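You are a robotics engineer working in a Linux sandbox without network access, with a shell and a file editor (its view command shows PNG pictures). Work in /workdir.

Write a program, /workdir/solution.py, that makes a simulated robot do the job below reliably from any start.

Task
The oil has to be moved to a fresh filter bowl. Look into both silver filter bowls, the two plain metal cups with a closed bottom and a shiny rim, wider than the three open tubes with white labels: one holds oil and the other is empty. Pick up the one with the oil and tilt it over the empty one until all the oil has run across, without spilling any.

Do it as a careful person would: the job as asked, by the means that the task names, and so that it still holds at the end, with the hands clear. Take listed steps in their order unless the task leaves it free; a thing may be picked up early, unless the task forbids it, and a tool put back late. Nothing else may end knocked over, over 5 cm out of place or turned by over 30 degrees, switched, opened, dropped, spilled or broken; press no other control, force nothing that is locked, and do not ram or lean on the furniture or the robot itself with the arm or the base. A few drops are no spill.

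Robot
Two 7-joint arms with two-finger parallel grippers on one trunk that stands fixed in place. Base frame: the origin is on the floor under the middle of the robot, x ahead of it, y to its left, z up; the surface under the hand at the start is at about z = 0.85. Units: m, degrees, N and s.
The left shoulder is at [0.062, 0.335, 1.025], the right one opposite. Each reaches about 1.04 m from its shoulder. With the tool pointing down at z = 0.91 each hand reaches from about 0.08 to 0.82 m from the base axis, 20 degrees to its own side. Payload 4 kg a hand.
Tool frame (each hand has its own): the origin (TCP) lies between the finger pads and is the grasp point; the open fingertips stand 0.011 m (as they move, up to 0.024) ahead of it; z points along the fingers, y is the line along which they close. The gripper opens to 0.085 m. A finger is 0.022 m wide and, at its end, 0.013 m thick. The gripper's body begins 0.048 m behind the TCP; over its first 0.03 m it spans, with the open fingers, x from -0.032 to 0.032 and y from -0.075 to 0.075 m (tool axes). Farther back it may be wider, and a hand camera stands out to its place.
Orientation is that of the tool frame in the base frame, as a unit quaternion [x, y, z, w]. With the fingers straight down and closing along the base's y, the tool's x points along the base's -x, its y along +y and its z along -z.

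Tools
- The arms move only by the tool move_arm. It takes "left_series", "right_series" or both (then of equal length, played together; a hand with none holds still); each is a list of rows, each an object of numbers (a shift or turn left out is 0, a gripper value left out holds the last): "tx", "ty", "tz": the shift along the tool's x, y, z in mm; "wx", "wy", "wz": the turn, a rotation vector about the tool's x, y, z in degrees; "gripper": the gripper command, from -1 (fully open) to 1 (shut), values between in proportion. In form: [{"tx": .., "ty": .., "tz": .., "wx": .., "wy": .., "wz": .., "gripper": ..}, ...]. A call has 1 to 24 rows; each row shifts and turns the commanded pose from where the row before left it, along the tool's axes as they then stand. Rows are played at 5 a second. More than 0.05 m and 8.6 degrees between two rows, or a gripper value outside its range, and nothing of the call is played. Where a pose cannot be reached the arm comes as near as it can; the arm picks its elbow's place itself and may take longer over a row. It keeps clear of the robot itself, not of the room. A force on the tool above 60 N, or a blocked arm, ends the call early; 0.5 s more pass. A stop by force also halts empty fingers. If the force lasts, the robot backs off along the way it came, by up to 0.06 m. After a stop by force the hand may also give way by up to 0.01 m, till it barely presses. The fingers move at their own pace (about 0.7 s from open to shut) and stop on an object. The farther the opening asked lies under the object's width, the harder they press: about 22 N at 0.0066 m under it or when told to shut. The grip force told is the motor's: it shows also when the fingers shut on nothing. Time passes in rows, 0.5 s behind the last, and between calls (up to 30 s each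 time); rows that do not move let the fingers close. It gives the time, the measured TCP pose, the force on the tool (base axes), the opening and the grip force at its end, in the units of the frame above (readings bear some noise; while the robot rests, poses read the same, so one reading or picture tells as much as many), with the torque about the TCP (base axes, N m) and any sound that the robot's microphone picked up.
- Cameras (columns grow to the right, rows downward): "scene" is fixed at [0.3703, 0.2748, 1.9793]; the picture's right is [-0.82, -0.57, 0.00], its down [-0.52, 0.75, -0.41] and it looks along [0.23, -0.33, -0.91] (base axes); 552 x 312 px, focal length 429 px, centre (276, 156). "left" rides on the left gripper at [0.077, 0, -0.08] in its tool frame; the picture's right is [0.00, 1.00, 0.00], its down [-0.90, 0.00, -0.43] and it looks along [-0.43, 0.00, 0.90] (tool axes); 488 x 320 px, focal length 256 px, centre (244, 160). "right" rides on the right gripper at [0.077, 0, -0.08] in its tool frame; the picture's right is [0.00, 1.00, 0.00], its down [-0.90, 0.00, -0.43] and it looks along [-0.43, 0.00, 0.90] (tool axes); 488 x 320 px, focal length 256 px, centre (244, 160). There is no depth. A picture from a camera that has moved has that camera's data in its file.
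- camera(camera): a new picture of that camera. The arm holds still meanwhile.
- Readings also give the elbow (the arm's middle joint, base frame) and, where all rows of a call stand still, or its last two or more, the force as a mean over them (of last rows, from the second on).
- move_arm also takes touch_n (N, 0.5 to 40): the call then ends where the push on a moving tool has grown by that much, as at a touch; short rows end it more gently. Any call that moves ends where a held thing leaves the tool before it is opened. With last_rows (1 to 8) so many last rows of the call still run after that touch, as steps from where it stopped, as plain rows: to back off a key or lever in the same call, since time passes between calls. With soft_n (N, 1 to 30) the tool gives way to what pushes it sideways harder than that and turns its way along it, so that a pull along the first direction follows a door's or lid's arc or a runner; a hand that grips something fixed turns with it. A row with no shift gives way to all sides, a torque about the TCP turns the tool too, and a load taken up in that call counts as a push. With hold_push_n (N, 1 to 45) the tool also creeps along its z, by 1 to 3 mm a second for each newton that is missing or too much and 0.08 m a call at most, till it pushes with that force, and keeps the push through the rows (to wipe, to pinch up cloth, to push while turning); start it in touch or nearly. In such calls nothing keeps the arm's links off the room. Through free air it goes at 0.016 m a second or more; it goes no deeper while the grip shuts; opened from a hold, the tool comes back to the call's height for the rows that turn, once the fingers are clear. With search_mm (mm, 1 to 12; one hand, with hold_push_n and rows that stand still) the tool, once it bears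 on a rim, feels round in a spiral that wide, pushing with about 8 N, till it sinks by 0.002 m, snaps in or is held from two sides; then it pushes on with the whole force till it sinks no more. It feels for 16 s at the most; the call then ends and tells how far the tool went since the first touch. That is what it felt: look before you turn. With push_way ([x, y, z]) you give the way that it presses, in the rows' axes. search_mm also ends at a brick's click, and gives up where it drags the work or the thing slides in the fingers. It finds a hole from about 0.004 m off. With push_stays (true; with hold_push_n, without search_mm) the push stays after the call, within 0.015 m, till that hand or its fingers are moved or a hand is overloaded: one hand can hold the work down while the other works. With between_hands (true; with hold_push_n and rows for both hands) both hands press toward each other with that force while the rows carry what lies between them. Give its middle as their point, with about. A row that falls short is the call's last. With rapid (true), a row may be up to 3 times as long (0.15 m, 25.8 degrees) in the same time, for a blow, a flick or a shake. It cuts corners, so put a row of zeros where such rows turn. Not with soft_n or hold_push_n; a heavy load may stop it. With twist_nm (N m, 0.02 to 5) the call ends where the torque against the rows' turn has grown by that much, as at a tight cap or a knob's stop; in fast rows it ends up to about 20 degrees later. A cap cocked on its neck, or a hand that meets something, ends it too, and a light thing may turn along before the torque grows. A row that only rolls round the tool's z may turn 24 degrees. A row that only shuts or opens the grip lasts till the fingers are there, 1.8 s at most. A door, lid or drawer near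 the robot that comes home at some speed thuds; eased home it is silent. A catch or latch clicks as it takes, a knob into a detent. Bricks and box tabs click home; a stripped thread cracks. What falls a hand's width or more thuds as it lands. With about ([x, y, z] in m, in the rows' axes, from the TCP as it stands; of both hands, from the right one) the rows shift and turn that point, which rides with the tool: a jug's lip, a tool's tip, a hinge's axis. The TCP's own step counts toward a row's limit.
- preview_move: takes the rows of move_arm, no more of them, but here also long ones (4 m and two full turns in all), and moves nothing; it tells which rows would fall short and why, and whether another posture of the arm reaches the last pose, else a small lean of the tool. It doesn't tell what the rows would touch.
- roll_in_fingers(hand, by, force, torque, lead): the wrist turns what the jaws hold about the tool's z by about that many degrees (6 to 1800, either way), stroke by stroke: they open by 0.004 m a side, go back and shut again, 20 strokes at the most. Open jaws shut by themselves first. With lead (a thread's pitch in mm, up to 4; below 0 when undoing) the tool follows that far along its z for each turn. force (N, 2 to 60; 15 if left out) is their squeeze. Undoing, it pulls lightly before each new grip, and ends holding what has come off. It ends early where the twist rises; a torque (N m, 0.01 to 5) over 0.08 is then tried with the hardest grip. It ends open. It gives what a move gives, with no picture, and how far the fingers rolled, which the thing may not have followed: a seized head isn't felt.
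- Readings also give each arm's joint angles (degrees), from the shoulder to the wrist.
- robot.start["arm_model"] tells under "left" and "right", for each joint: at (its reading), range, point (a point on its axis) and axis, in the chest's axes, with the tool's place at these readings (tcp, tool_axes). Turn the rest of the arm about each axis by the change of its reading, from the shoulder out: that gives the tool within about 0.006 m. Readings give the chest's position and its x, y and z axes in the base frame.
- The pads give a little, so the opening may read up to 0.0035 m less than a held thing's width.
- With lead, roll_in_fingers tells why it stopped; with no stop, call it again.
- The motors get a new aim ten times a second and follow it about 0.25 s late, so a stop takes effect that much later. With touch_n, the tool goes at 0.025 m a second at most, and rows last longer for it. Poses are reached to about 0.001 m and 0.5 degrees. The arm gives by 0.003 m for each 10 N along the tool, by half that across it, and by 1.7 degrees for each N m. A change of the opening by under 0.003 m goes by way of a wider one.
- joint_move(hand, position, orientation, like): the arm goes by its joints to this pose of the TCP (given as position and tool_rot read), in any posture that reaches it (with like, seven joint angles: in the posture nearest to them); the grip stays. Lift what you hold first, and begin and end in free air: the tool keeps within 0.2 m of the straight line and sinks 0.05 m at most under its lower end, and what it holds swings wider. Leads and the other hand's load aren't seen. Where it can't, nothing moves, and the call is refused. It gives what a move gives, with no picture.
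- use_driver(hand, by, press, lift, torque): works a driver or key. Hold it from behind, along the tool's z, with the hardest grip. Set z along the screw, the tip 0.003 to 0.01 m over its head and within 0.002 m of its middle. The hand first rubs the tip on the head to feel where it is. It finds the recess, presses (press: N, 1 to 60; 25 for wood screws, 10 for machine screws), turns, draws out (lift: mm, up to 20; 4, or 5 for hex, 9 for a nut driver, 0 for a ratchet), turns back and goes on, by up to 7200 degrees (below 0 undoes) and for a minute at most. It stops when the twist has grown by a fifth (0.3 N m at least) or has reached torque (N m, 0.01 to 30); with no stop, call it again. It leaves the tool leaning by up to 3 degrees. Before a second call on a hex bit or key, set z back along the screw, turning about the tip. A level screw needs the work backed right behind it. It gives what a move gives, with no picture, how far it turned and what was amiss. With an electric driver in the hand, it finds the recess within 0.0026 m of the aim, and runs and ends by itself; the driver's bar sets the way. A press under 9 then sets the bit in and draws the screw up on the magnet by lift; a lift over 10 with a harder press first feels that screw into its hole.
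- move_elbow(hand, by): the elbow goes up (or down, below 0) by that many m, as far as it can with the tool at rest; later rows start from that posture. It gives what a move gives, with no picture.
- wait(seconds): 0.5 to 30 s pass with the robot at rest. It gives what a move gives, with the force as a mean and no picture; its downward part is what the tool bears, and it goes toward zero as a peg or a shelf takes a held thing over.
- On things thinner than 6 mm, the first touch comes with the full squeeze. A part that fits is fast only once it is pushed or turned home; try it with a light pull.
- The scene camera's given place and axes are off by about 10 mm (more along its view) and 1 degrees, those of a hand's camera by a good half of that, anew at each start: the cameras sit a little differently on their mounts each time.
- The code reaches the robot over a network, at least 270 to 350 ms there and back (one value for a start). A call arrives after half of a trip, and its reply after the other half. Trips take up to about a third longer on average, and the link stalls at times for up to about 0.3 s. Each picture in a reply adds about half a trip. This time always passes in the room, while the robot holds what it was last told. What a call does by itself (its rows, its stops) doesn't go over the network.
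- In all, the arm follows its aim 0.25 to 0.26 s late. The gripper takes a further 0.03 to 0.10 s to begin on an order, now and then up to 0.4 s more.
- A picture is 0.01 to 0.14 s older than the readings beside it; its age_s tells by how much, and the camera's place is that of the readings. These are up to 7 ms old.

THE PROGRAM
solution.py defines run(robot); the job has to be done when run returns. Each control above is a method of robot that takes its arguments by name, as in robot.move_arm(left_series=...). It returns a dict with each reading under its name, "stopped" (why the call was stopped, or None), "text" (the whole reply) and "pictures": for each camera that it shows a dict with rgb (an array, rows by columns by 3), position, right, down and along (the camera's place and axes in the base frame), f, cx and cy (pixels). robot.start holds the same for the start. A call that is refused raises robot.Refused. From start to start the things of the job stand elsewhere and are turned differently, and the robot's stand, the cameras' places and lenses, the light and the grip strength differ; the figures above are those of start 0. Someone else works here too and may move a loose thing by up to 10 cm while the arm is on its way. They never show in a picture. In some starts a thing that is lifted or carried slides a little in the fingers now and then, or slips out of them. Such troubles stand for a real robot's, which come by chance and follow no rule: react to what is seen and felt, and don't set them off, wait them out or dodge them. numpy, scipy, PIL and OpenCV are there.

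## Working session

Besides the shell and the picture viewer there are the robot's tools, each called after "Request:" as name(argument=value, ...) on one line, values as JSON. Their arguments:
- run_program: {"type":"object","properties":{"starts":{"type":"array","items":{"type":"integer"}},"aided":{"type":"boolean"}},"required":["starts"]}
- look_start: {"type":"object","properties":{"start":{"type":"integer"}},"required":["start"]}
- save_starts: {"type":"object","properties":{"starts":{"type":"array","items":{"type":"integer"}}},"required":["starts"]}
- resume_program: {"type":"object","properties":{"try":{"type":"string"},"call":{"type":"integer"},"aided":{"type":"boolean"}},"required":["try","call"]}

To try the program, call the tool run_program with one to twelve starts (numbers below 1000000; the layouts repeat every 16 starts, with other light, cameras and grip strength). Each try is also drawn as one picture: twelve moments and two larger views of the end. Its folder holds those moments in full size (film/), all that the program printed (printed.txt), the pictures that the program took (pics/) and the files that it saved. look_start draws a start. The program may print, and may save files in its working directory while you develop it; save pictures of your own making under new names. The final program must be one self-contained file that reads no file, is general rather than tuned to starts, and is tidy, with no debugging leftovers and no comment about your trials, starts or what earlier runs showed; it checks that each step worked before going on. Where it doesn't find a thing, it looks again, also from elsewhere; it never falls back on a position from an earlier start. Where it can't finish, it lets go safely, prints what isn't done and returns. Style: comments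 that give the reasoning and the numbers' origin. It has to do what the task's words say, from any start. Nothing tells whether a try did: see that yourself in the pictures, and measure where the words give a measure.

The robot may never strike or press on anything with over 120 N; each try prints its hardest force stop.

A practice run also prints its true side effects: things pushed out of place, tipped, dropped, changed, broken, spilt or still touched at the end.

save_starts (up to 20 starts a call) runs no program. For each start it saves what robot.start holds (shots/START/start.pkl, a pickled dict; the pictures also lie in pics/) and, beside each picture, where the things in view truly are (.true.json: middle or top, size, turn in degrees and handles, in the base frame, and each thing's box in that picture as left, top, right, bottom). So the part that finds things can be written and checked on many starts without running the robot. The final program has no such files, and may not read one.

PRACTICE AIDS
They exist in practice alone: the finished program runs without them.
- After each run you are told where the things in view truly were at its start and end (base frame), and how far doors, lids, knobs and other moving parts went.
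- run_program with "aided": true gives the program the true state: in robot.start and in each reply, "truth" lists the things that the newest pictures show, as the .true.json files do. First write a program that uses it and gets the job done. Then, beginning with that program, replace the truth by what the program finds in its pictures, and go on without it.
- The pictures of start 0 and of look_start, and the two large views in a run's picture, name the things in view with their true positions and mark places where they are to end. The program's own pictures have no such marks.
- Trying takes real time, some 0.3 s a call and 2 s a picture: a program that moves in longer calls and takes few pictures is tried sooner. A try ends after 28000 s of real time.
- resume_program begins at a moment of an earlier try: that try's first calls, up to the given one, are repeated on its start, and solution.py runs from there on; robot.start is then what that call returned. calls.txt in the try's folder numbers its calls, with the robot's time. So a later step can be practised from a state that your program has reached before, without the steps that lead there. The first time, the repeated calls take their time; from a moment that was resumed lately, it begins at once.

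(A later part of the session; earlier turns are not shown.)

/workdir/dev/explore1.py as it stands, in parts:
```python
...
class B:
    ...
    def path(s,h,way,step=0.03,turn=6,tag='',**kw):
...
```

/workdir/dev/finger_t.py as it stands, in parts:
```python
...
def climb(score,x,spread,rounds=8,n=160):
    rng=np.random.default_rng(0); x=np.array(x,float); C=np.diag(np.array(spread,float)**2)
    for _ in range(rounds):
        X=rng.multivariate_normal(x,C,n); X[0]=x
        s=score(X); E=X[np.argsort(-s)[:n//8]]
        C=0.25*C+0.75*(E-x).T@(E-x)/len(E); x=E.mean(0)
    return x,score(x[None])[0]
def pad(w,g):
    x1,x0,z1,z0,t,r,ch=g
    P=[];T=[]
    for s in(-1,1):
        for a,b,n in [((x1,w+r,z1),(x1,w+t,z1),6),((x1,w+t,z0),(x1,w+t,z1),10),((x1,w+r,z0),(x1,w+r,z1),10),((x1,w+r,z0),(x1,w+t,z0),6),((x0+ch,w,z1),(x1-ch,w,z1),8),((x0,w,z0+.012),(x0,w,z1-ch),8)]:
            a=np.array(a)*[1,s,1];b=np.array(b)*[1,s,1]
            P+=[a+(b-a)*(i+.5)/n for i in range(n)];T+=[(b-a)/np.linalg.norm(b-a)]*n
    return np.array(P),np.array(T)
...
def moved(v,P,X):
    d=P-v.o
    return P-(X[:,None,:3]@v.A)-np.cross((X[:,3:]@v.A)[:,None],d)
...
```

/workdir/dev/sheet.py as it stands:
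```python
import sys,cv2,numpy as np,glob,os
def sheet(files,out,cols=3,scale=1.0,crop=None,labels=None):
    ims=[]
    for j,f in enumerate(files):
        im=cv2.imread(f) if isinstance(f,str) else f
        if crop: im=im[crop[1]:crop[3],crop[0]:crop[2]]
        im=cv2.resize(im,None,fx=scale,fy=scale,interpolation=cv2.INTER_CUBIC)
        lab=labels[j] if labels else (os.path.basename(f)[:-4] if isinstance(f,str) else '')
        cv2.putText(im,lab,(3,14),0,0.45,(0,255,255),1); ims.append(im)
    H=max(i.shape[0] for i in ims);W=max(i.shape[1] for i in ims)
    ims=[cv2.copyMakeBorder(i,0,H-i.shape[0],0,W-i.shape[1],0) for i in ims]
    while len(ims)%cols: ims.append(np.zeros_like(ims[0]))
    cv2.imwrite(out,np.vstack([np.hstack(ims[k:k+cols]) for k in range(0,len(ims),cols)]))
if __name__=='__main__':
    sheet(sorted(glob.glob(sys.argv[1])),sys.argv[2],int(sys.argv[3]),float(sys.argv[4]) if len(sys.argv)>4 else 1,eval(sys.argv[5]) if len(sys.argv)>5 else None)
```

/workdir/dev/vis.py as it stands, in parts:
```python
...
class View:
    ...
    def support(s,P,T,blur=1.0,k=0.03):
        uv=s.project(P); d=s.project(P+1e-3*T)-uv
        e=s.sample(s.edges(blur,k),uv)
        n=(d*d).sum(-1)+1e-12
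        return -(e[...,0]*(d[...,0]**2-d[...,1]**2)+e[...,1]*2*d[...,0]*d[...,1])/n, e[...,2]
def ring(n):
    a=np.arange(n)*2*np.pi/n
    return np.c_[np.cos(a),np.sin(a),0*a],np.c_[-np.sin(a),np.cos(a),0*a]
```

```bash
cd /workdir; cat > dev/rim_t.py <<'E'
import sys,pickle,json,time; sys.path.insert(0,'dev')
from finger_t import *
import matplotlib; 
E
python3 -c "import matplotlib; print(matplotlib.__version__)"; cat > dev/rim_t.py <<'E'
import sys,pickle,json,time; sys.path.insert(0,'dev')
from finger_t import *
np.set_printoptions(precision=2,suppress=True,linewidth=160)
L=pickle.load(open('runs/002_start0/log.pkl','rb'))
g=np.array([10.5,-10.2,10.8,-25.8,7.4,2.4,2])/1000
last=None;shift=None
U,T=ring(96)
for t,r in L:
    if 'left_position' in r: last=r
    if t in('look_e_left','look_o_left','pre2_left','shut_left','lift_left'):
        p=np.array(last['left_position']);R=Rot.from_quat(last['left_tool_rot']).as_matrix()
        v=View(r['pictures']['left'])
        if t.startswith('look') or t.startswith('pre'):
            P,TT=pad(0.0425,g);P=P@R.T+p;TT=TT@R.T
            a=np.arange(-0.012,0.0121,0.0015);X=np.stack(np.meshgrid(a,a,np.arange(-.018,.0181,.003),[0],[0],[0]),-1).reshape(-1,6)
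            sc=v.support(moved(v,P,X),TT,2.0,0.05)[0].mean(-1)
            x,s=climb(lambda X:v.support(moved(v,P,X),TT,1.0,0.08)[0].mean(-1),X[sc.argmax()],[.001,.001,.002,0,0,.005],8); print(t,x*1000,s); shift=x
        c=np.array(r['truth'][1 if t=='look_e_left' else 0]['centre'])+[0,0,.06]
        f=lambda X:sum(v.support(moved(v,(c+X[:,None,:3]+X[:,None,3+j:4+j]*U).reshape(-1,3),shift[None]).reshape(len(X),-1,3),T,1.0,.05)[0].mean(-1) for j in(0,1))/2
        x,s=climb(f,[0,0,0,.0365,.0338],[.001,.001,0.0,.0005,.0005],10,200); print('  rim',x*1000,s)
        if t in('shut_left','look_o_left'):
            d=v.o-c; far=(U@d<-0.5*np.linalg.norm(d[:2]))
            for dz in(-0.010,-0.012,-0.014):
                rr=np.arange(0.026,0.038,0.0005)
                S=v.support(moved(v,(c+x[:3]+[0,0,dz]+rr[:,None,None]*U[far]).reshape(-1,3),shift[None]).reshape(len(rr),-1,3),T[far],1.0,.05)[0].mean(-1); print(dz,S)
E
python3 dev/rim_t.py
```

```text
look_e_left [ 2.33 -1.24  1.18  0.    0.    7.39] 0.6223702439279871
  rim [ 0.03 -2.01 -0.   36.82 32.92] 0.5025326019618772
look_o_left [ 3.99 -1.14  0.67  0.    0.    6.86] 0.609446663544959
  rim [ 0.02 -1.78 -0.   33.91 33.91] 0.6332745990565884
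-0.01 [0.02 0.03 0.03 0.04 0.06 0.11 0.2  0.29 0.37 0.42 0.45 0.43 0.35 0.22 0.17 0.26 0.34 0.38 0.38 0.36 0.33 0.33 0.41 0.51]
-0.012 [0.01 0.02 0.02 0.03 0.04 0.04 0.06 0.12 0.21 0.31 0.38 0.43 0.45 0.42 0.35 0.23 0.19 0.27 0.35 0.37 0.38 0.36 0.34 0.35]
-0.014 [0.01 0.01 0.01 0.02 0.03 0.03 0.04 0.04 0.07 0.14 0.23 0.32 0.39 0.43 0.44 0.41 0.32 0.22 0.21 0.28 0.34 0.36 0.38 0.37]
pre2_left [ 2.28 -0.74  1.19  0.    0.    1.9 ] 0.6199426504409015
  rim [-0.67  0.44  0.   36.3  33.18] 0.6181881575338195
  rim [-0.03  0.47 -0.   36.83 33.73] 0.6137757202262778
-0.01 [0.21 0.34 0.49 0.61 0.7  0.72 0.68 0.57 0.37 0.13 0.05 0.26 0.53 0.69 0.77 0.79 0.75 0.65 0.51 0.37 0.23 0.14 0.1  0.08]
-0.012 [0.05 0.07 0.08 0.08 0.07 0.09 0.15 0.28 0.47 0.62 0.72 0.75 0.72 0.63 0.45 0.21 0.07 0.16 0.39 0.6  0.71 0.75 0.73 0.67]
-0.014 [-0.03 -0.02 -0.02 -0.01  0.    0.02  0.05  0.07  0.07  0.07  0.07  0.08  0.12  0.25  0.45  0.61  0.71  0.74  0.71  0.62  0.49  0.33  0.2   0.17]
  rim [ 0.2   0.26  0.   37.03 33.93] 0.5876438131059393Traceback (most recent call last):
  File "<string>", line 1, in <module>
    import matplotlib; print(matplotlib.__version__)
    ^^^^^^^^^^^^^^^^^
ModuleNotFoundError: No module named 'matplotlib'
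```

```bash
cd /workdir; cat > dev/p1_vision.py <<'E'
"""Pour the oil from one filter bowl into the other.

The scene camera proposes where bowls may stand; a hand camera looks into each and
tells oil from empty.  One hand takes the oil bowl from the side and tilts it about
its lip over the empty one, while the other hand's camera watches that one.  The bowl
is then put back, and both are looked into again.

Lengths are in m, angles in degrees.  A bowl's place is the middle of its rim.  An
azimuth is the direction in which the fingers point, seen from above, 0 being ahead.
"""
from collections import namedtuple

import cv2
import numpy as np
from scipy import ndimage
from scipy.spatial.transform import Rotation

UP = np.array([0.0, 0.0, 1.0])

# The bowl, measured in close pictures: a flat ring on a collar, and a step inside.
BENCH_Z = 0.85
BOWL_HEIGHT = 0.120
RIM_Z = BENCH_Z + BOWL_HEIGHT
RIM_OUTER, RIM_INNER = 0.0367, 0.0337
STEP_INNER, COLLAR = 0.0316, 0.012
WALL = 0.0345
TUBE_SCALE = 0.8            # the labelled tubes are 0.059 wide, the bowls 0.073


# ---------------------------------------------------------------- geometry

def turn(axis, degrees):
    return Rotation.from_rotvec(np.radians(degrees) * np.asarray(axis, float)).as_matrix()


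def heading(azimuth):
    return np.array([np.cos(np.radians(azimuth)), np.sin(np.radians(azimuth)), 0.0])


def bearing(vector):
    return np.degrees(np.arctan2(vector[1], vector[0]))


def apart(a, b):
    """Distance seen from above."""
    return np.hypot(a[0] - b[0], a[1] - b[1])


def facing(azimuth, pitch=0.0):
    """Tool axes with the camera on top and the fingers pitched below the level."""
    ahead = heading(azimuth)
    right = np.cross(ahead, UP)
    return turn(right, -pitch) @ np.column_stack([UP, right, ahead])


def grid(*axes):
    return np.stack(np.meshgrid(*axes, indexing="ij"), -1).reshape(-1, len(axes))


def span(half, step):
    return np.arange(-round(half / step), round(half / step) + 1) * step


def climb(score, x, spread, rounds=7, batch=96):
    """Maximise score (a batch of parameter rows -> values) by the cross-entropy method."""
    rng = np.random.default_rng(0)
    x, cov = np.array(x, float), np.diag(np.square(spread))
    for _ in range(rounds):
        tries = rng.multivariate_normal(x, cov, batch)
        best = tries[np.argsort(-score(tries))[:batch // 8]]
        cov = 0.25 * cov + 0.75 * (best - x).T @ (best - x) / len(best)
        x = best.mean(0)
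    return x, float(score(x[None])[0])


# ---------------------------------------------------------------- pictures

def edge_field(rgb, blur=0.9):
    """Per pixel: the gradient's direction as a double angle, scaled by a strength of 0 to 1.

    Polished metal is lighter than its background here and darker there, so the sign of
    an edge is dropped.  The logarithm makes it independent of exposure, and the strength
    saturates (half at 4 % a pixel) so that one highlight cannot outvote a faint outline.
    """
    level = cv2.GaussianBlur(np.log(rgb.astype(np.float32) + 40), (0, 0), blur)
    gx = cv2.Sobel(level, cv2.CV_32F, 1, 0) * (blur / 8)
    gy = cv2.Sobel(level, cv2.CV_32F, 0, 1) * (blur / 8)
    xx, yy, xy = (gx * gx).mean(2), (gy * gy).mean(2), (gx * gy).mean(2)
    size = np.sqrt(xx + yy) + 1e-6
    return np.dstack([xx - yy, 2 * xy]) / (size * (size + 0.04))[..., None]


def sample(image, pixels):
    """Bilinear values at an array of pixel positions; zero outside the image."""
    flat = pixels.reshape(-1, 2).astype(np.float32)
    rows = np.pad(flat, ((0, -len(flat) % 1024), (0, 0))).reshape(-1, 1024, 2)
    values = cv2.remap(image, rows, None, cv2.INTER_LINEAR)
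    return values.reshape(rows.shape[0] * 1024, -1)[:len(flat)].reshape(*pixels.shape[:-1], -1)


class View:
    """A picture with its camera's geometry."""

    def __init__(self, picture):
        self.rgb = np.asarray(picture["rgb"])
        self.origin = np.array(picture["position"], float)
        self.axes = np.array([picture["right"], picture["down"], picture["along"]], float)
        self.f = float(picture["f"])
        self.centre = np.array([picture["cx"], picture["cy"]]) - 0.5
        self.edges = edge_field(self.rgb)
        self.clear = np.ones(self.rgb.shape[:2], np.float32)    # 0 where the hand is in the way

    def remount(self, mount):
        """Correct the camera by a shift along its own axes and a roll about its view."""
        self.origin = self.origin + mount[:3] @ self.axes
        self.axes = self.axes @ turn(self.axes[2], mount[3]).T

    def depth(self, points):
        return (points - self.origin) @ self.axes[2]

    def project(self, points):
        local = (points - self.origin) @ self.axes.T
        return self.f * local[..., :2] / np.maximum(local[..., 2:], 1e-3) + self.centre

    def hide(self, points):
        """Mark the convex body with these corners as blocking the view."""
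        pixels = np.clip(self.project(points), -3000, 3000).astype(np.int32)
        cv2.fillConvexPoly(self.clear, cv2.convexHull(pixels), 0.0)

    def sees(self, points):
        return sample(self.clear, self.project(points))[..., 0] > 0.99

    def matcher(self, slack=0.0):
        """A function of outline points and tangents: how well an edge runs along each (-1 to 1).

        With slack (pixels) the edges are spread, so that a coarse grid cannot step over them.
        """
        edges = cv2.GaussianBlur(self.edges, (0, 0), slack) if slack else self.edges

        def match(points, tangents):
            pixels = self.project(points)
            du, dv = np.moveaxis(self.project(points + 1e-3 * tangents) - pixels, -1, 0)
            a, b = np.moveaxis(sample(edges, pixels), -1, 0)
            return -(a * (du * du - dv * dv) + b * 2 * du * dv) / (du * du + dv * dv + 1e-12)
        return match


def ring(count):
    """Unit vectors to points on a level circle, and its tangents there."""
    angle = np.arange(count) * 2 * np.pi / count
    radial = np.column_stack([np.cos(angle), np.sin(angle), 0 * angle])
    return radial, np.cross(UP, radial)


def rim_outline(eye, count=48):
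    """Points and tangents of the rim's edges that show from eye (both from the rim's middle).

    These are the flat ring's two edges, and the inner step where it shows through the mouth.
    """
    radial, tangent = ring(count)
    points, tangents = [RIM_OUTER * radial, RIM_INNER * radial], [tangent, tangent]
    step = STEP_INNER * radial - COLLAR * UP
    in_mouth = step + (eye - step) * COLLAR / (max(eye[2], 0.0) + COLLAR)
    shows = np.hypot(in_mouth[:, 0], in_mouth[:, 1]) < STEP_INNER - 0.001
    return np.vstack(points + [step[shows]]), np.vstack(tangents + [tangent[shows]])


def wall_outline(eye):
    """Points and tangents of the two sides and the foot of a standing bowl, as seen from eye."""
    reach = np.hypot(eye[0], eye[1])
    if reach < 2 * WALL:
        return np.zeros((0, 3)), np.zeros((0, 3))
    half = np.degrees(np.arccos(WALL / reach))
    drops = np.linspace(0.025, BOWL_HEIGHT - 0.015, 10)
    sides = [WALL * heading(bearing(eye) + s * half) - d * UP for s in (-1, 1) for d in drops]
    foot = [heading(bearing(eye) + a) for a in np.linspace(-0.7, 0.7, 10) * half]
    points = np.vstack([sides, (WALL - 0.001) * np.array(foot) - (BOWL_HEIGHT - 0.002) * UP])
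    return points, np.vstack([np.tile(UP, (len(sides), 1)), np.cross(UP, foot)])


def ring_peaks(view, middle, half, count):
    """Places within half of middle where something like a rim shows.

    Redrawn on the level plane of the rims, each rim is a true circle of known radius, so
    one convolution tries all places.
    """
    cell = 0.0015
    offsets = span(half + RIM_OUTER, cell)
    plane = middle + grid(offsets, offsets, [0.0]).reshape(len(offsets), -1, 3)
    pixels = view.project(plane)
    per_cell = view.f * cell / max(view.depth(middle), 0.1)
    source = cv2.GaussianBlur(view.rgb, (0, 0), max(0.4 * per_cell, 0.01))
    shown = sample(view.clear, pixels)[..., 0] > 0.99
    shown = ndimage.binary_erosion(shown, iterations=3).astype(np.float32)
    edges = edge_field(sample(source, pixels), max(1.0, 0.7 / per_cell)) * shown[..., None]

    rows, columns = np.meshgrid(*[span(RIM_OUTER + 0.003, cell)] * 2, indexing="ij")
    band = np.exp(-0.5 * ((np.hypot(rows, columns) - (RIM_OUTER + RIM_INNER) / 2) / 0.0015) ** 2)
    band /= band.sum()
    angle = 2 * np.arctan2(rows, columns)

    def spread(image, kernel):
        return cv2.filter2D(image, -1, kernel, borderType=cv2.BORDER_CONSTANT)

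    votes = spread(edges[..., 0], band * np.cos(angle)) + spread(edges[..., 1], band * np.sin(angle))
    votes /= np.maximum(spread(shown, band), 0.75)
    peaks = (votes == ndimage.maximum_filter(votes, 11)) & (votes > 0.1)
    return plane[peaks][np.argsort(-votes[peaks])[:count]]


def fit_rim(view, guess, slack=0.003):
    """The standing bowl's rim within slack of guess: place, support, and the share in view."""
    points, tangents = rim_outline(view.origin - guess)
    shown = view.sees(guess + points)
    if shown.mean() < 0.2:
        return guess, 0.0, shown.mean()
    points, tangents = guess + points[shown], tangents[shown]

    def score(match):
        return lambda shifts: match(points + shifts[:, None], tangents).mean(-1)

    shifts = grid(span(slack, 0.001), span(slack, 0.001), [0.0])
    coarse = view.matcher(0.0005 * view.f / view.depth(guess))
    shift, support = climb(score(view.matcher()), shifts[score(coarse)(shifts).argmax()],
                           [0.0007, 0.0007, 0.0], rounds=4, batch=48)
    return guess + shift, support, shown.mean()


Sighting = namedtuple("Sighting", "place score rim wall tube colour")


def find_rims(view, middle, half, count=16):
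    """Sightings of standing bowls near middle, best first."""
    match = view.matcher()
    sightings = []
    for peak in ring_peaks(view, middle, half, count):
        place, rim, _ = fit_rim(view, peak)
        points, tangents = wall_outline(view.origin - place)
        shown = view.sees(place + points) if len(points) else np.zeros(0, bool)
        wall = 0.0
        if shown.any():
            wall = match(place + points[shown] + grid(*[span(0.001, 0.001)] * 2, [0.0])[:, None],
                         tangents[shown]).mean(-1).max()
        radial, tangent = ring(48)
        shifts = grid(span(0.009, 0.0015), span(0.009, 0.0015), [0.0])[:, None]
        tube = match(place + shifts + TUBE_SCALE * (RIM_OUTER + RIM_INNER) / 2 * radial, tangent).mean(-1).max()
        rgb = np.log(sample(view.rgb.astype(np.float32), view.project(place + RIM_INNER * radial)) + 20)
        colour = np.median(np.ptp(rgb, axis=-1))
        sightings.append(Sighting(place, rim + 0.5 * wall, rim, wall, tube, colour))
    sightings.sort(key=lambda s: -s.score)
    distinct = []
    for sighting in sightings:
        if all(apart(sighting.place, other.place) > 0.065 for other in distinct):
            distinct.append(sighting)
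    return distinct
E
cat > dev/scene_t2.py <<'E'
import sys,pickle,json,time; sys.path.insert(0,'dev')
from p1_vision import *
np.set_printoptions(precision=2,suppress=True,linewidth=160)
rows=[]
t0=time.time()
for i in range(96):
    s=pickle.load(open(f'shots/{i}/start.pkl','rb')); v=View(s['pictures']['scene'])
    T=np.array([t['centre'] for t in json.load(open(f'shots/{i}/pics/000_scene.true.json'))['things'] if t['name']=='filter bowl'])
    S=find_rims(v,np.array([0.7,0,RIM_Z]),0.55,24)
    d=np.array([[apart(x.place,t) for t in T] for x in S])
    rk=[int(np.argmax(d[:,j]<0.06)) if d[:,j].min()<0.06 else -1 for j in range(2)]
    if sorted(rk)!=[0,1]: print(i,rk,[(x.place.round(2),np.array(x[1:])) for x in S[:3]])
    for x,dd in zip(S,d): rows.append([i,dd.min()<0.06,dd.min(),*x.place[:2],*x[1:]])
print((time.time()-t0)/96)
R=np.array(rows); np.save('dev/rows.npy',R)
for k in(1,0):
    print(k); print(np.percentile(R[R[:,1]==k][:,[2,5,6,7,8,9]],[0,2,10,50,90,98,100],axis=0))
E
python3 dev/scene_t2.py
```

```text
12 [2, 0] [(array([ 0.42, -0.18,  0.97]), array([0.66, 0.43, 0.46, 0.58, 0.01])), (array([ 0.78, -0.35,  0.97]), array([0.63, 0.34, 0.57, 0.22, 0.01])), (array([0.69, 0.11, 0.97]), array([0.57, 0.4 , 0.33, 0.46, 0.03]))]
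17 [0, 2] [(array([0.74, 0.06, 0.97]), array([0.86, 0.55, 0.61, 0.66, 0.11])), (array([ 0.64, -0.58,  0.97]), array([0.72, 0.56, 0.33, 0.28, 0.  ])), (array([ 0.63, -0.11,  0.97]), array([0.68, 0.48, 0.39, 0.32, 0.09]))]
22 [0, 2] [(array([0.94, 0.13, 0.97]), array([0.87, 0.56, 0.63, 0.67, 0.13])), (array([1.08, 0.03, 0.97]), array([0.81, 0.57, 0.47, 0.22, 0.  ])), (array([0.72, 0.06, 0.97]), array([0.61, 0.46, 0.3 , 0.46, 0.1 ]))]
36 [1, 3] [(array([ 0.74, -0.5 ,  0.97]), array([0.61, 0.35, 0.51, 0.22, 0.  ])), (array([ 0.62, -0.05,  0.97]), array([0.6 , 0.42, 0.36, 0.56, 0.03])), (array([ 0.74, -0.39,  0.97]), array([0.56, 0.36, 0.4 , 0.24, 0.01]))]
39 [0, 2] [(array([0.86, 0.23, 0.97]), array([0.76, 0.51, 0.51, 0.56, 0.04])), (array([1.03, 0.01, 0.97]), array([0.7 , 0.63, 0.14, 0.22, 0.  ])), (array([ 0.8 , -0.09,  0.97]), array([0.59, 0.49, 0.21, 0.46, 0.01]))]
50 [0, 2] [(array([0.92, 0.26, 0.97]), array([0.71, 0.5 , 0.42, 0.44, 0.12])), (array([ 0.59, -0.47,  0.97]), array([0.71, 0.55, 0.32, 0.25, 0.  ])), (array([ 0.53, -0.1 ,  0.97]), array([0.56, 0.39, 0.34, 0.36, 0.06]))]
68 [0, 2] [(array([ 0.62, -0.05,  0.97]), array([0.6 , 0.42, 0.35, 0.51, 0.03])), (array([ 0.71, -0.5 ,  0.97]), array([0.53, 0.3 , 0.45, 0.22, 0.01])), (array([ 0.55, -0.34,  0.97]), array([0.53, 0.41, 0.23, 0.3 , 0.01]))]
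72 [0, 3] [(array([0.8 , 0.11, 0.97]), array([0.63, 0.44, 0.38, 0.52, 0.13])), (array([ 0.56, -0.57,  0.97]), array([0.59, 0.45, 0.28, 0.37, 0.04])), (array([ 0.21, -0.33,  0.97]), array([0.45, 0.22, 0.46, 0.22, 0.1 ]))]
76 [0, 2] [(array([0.71, 0.14, 0.97]), array([0.64, 0.4 , 0.48, 0.57, 0.16])), (array([ 0.71, -0.4 ,  0.97]), array([0.62, 0.32, 0.59, 0.2 , 0.12])), (array([ 0.45, -0.14,  0.97]), array([0.52, 0.35, 0.35, 0.33, 0.13]))]
84 [3, 0] [(array([ 0.54, -0.37,  0.97]), array([0.61, 0.43, 0.36, 0.27, 0.11])), (array([ 0.16, -0.29,  0.97]), array([0.43, 0.33, 0.18, 0.25, 0.11])), (array([ 0.2 , -0.48,  0.97]), array([0.41, 0.4 , 0.02, 0.31, 0.08]))]
1.0633142044146855
1
[[ 0.    0.18  0.07 -0.02  0.11  0.  ]
 [ 0.    0.41  0.34  0.    0.28  0.01]
 [ 0.01  0.57  0.41  0.27  0.32  0.02]
 [ 0.01  0.68  0.48  0.38  0.48  0.06]
 [ 0.03  0.79  0.55  0.55  0.71  0.13]
 [ 0.05  0.86  0.58  0.65  0.78  0.16]
 [ 0.06  0.93  0.61  0.66  0.82  0.32]]
0
[[ 0.06  0.02  0.08 -0.25  0.1   0.  ]
 [ 0.13  0.13  0.15 -0.12  0.15  0.01]
 [ 0.22  0.19  0.18 -0.04  0.2   0.02]
 [ 0.4   0.31  0.24  0.1   0.27  0.05]
 [ 0.58  0.44  0.34  0.29  0.45  0.26]
 [ 0.67  0.54  0.42  0.42  0.69  0.5 ]
 [ 0.77  0.81  0.63  0.68  0.74  0.89]]
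```

```bash
cd /workdir; cat > dev/scene_t3.py <<'E'
import sys,pickle,json,time; sys.path.insert(0,'dev')
from p1_vision import *
np.set_printoptions(precision=2,suppress=True,linewidth=160)
rows=[]
radial,tangent=ring(48)
def feats(v,peak):
    match=v.matcher()
    sh=grid(span(.003,.001),span(.003,.001),[0.])
    vis=v.sees(peak+RIM_OUTER*radial)
    M=(match(peak+sh[:,None]+0.0352*radial,tangent)*vis)
    j=M.sum(1).argmax(); place=peak+sh[j]; m=M[j]
    mid=m.sum()/max(vis.sum(),40)
    weak=np.sort(m.reshape(8,6).mean(1))[:3].mean()
    sh=grid(span(.006,.0015),span(.006,.0015),[0.])
    tube=match(place+sh[:,None]+0.028*radial,tangent).mean(1).max()
    points,tangents=wall_outline(v.origin-place); wall=0
    if len(points): wall=(match(place+points+grid(*[span(0.001,0.001)]*2,[0.0])[:,None],tangents)*v.sees(place+points)).mean(-1).max()
    rgb=np.log(sample(v.rgb.astype(np.float32),v.project(place+RIM_INNER*radial))+20)
    col=np.median(np.ptp(rgb,axis=-1))
    g=rgb.mean(-1); ref=np.log(np.percentile(v.rgb.mean(-1),75)+20)
    return [*place[:2],mid,weak,tube,wall,col,np.percentile(g,90)-ref,np.median(g)-ref]
for i in range(96):
    s=pickle.load(open(f'shots/{i}/start.pkl','rb')); v=View(s['pictures']['scene'])
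    T=np.array([t['centre'] for t in json.load(open(f'shots/{i}/pics/000_scene.true.json'))['things'] if t['name']=='filter bowl'])
    for p in ring_peaks(v,np.array([0.7,0,RIM_Z]),0.55,24):
        f=feats(v,p); d=[apart(f,t) for t in T]
        rows.append([i,np.argmin(d),min(d),*f])
np.save('dev/rows.npy',np.array(rows))
E
python3 dev/scene_t3.py; cat > dev/scene_t4.py <<'E'
import numpy as np
np.set_printoptions(precision=2,suppress=True,linewidth=160)
R=np.load('dev/rows.npy')
def ev(fn,show=False):
    bad=0;marg=[];errs=[]
    for i in range(96):
        r=R[R[:,0]==i]; s=fn(*r[:,5:].T); o=np.argsort(-s); keep=[]
        for j in o:
            if all(np.hypot(*(r[j,3:5]-r[k,3:5]))>0.08 for k in keep): keep.append(j)
        t=[k for k in keep if r[k,2]<0.075]; f=[k for k in keep if r[k,2]>=0.075]
        m=(s[t[1]] if len(t)>1 else 0)-s[f[0]]; marg.append(m); errs+=list(r[t[:2],2])
        if m<0.03 and show: print(i,m.round(2),r[t[:2],2:],r[f[0],2:])
    marg=np.array(marg); print((marg<0).sum(),np.sort(marg)[:8],np.median(marg),np.sort(errs)[-6:])
ev(lambda mid,weak,tube,wall,col,hi,med:mid)
ev(lambda mid,weak,tube,wall,col,hi,med:mid+.3*wall)
ev(lambda mid,weak,tube,wall,col,hi,med:mid+.3*wall+.5*weak)
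ev(lambda mid,weak,tube,wall,col,hi,med:mid+.3*wall+.5*weak-np.maximum(col-.15,0))
ev(lambda mid,weak,tube,wall,col,hi,med:mid+.3*wall+.5*weak-np.maximum(col-.15,0)-.5*np.maximum(tube-mid,0))
ev(lambda mid,weak,tube,wall,col,hi,med:mid+.3*wall+.5*weak-np.maximum(col-.15,0)+.3*np.minimum(hi,0.1),True)
E
python3 dev/scene_t4.py
```

```text
4 [-0.04 -0.03 -0.   -0.    0.01  0.01  0.01  0.04] 0.12512424972916358 [0.04 0.04 0.04 0.04 0.05 0.06]
2 [-0.01 -0.    0.04  0.06  0.06  0.06  0.08  0.08] 0.19613514210780889 [0.03 0.04 0.04 0.04 0.04 0.05]
0 [0.06 0.08 0.1  0.12 0.13 0.14 0.15 0.15] 0.31560563288138765 [0.03 0.04 0.04 0.04 0.04 0.05]
0 [0.06 0.08 0.1  0.12 0.13 0.13 0.14 0.15] 0.3244343858545547 [0.03 0.04 0.04 0.04 0.04 0.05]
1 [-0.01  0.    0.05  0.08  0.1   0.1   0.13  0.15] 0.323128888097334 [0.03 0.04 0.04 0.04 0.04 0.05]
95 -0.01 [[ 0.03  0.95  0.17  0.54  0.35  0.66  0.44  0.02  0.19 -0.06]
 [ 0.05  0.55 -0.1   0.37  0.25  0.39  0.26  0.03 -0.11 -0.35]] [ 0.4   0.15 -0.3   0.34  0.13  0.3   0.37  0.02  0.13 -0.66]
1 [-0.01  0.1   0.12  0.19  0.2   0.2   0.2   0.2 ] 0.3891370661387809 [0.03 0.04 0.04 0.04 0.04 0.05]
```

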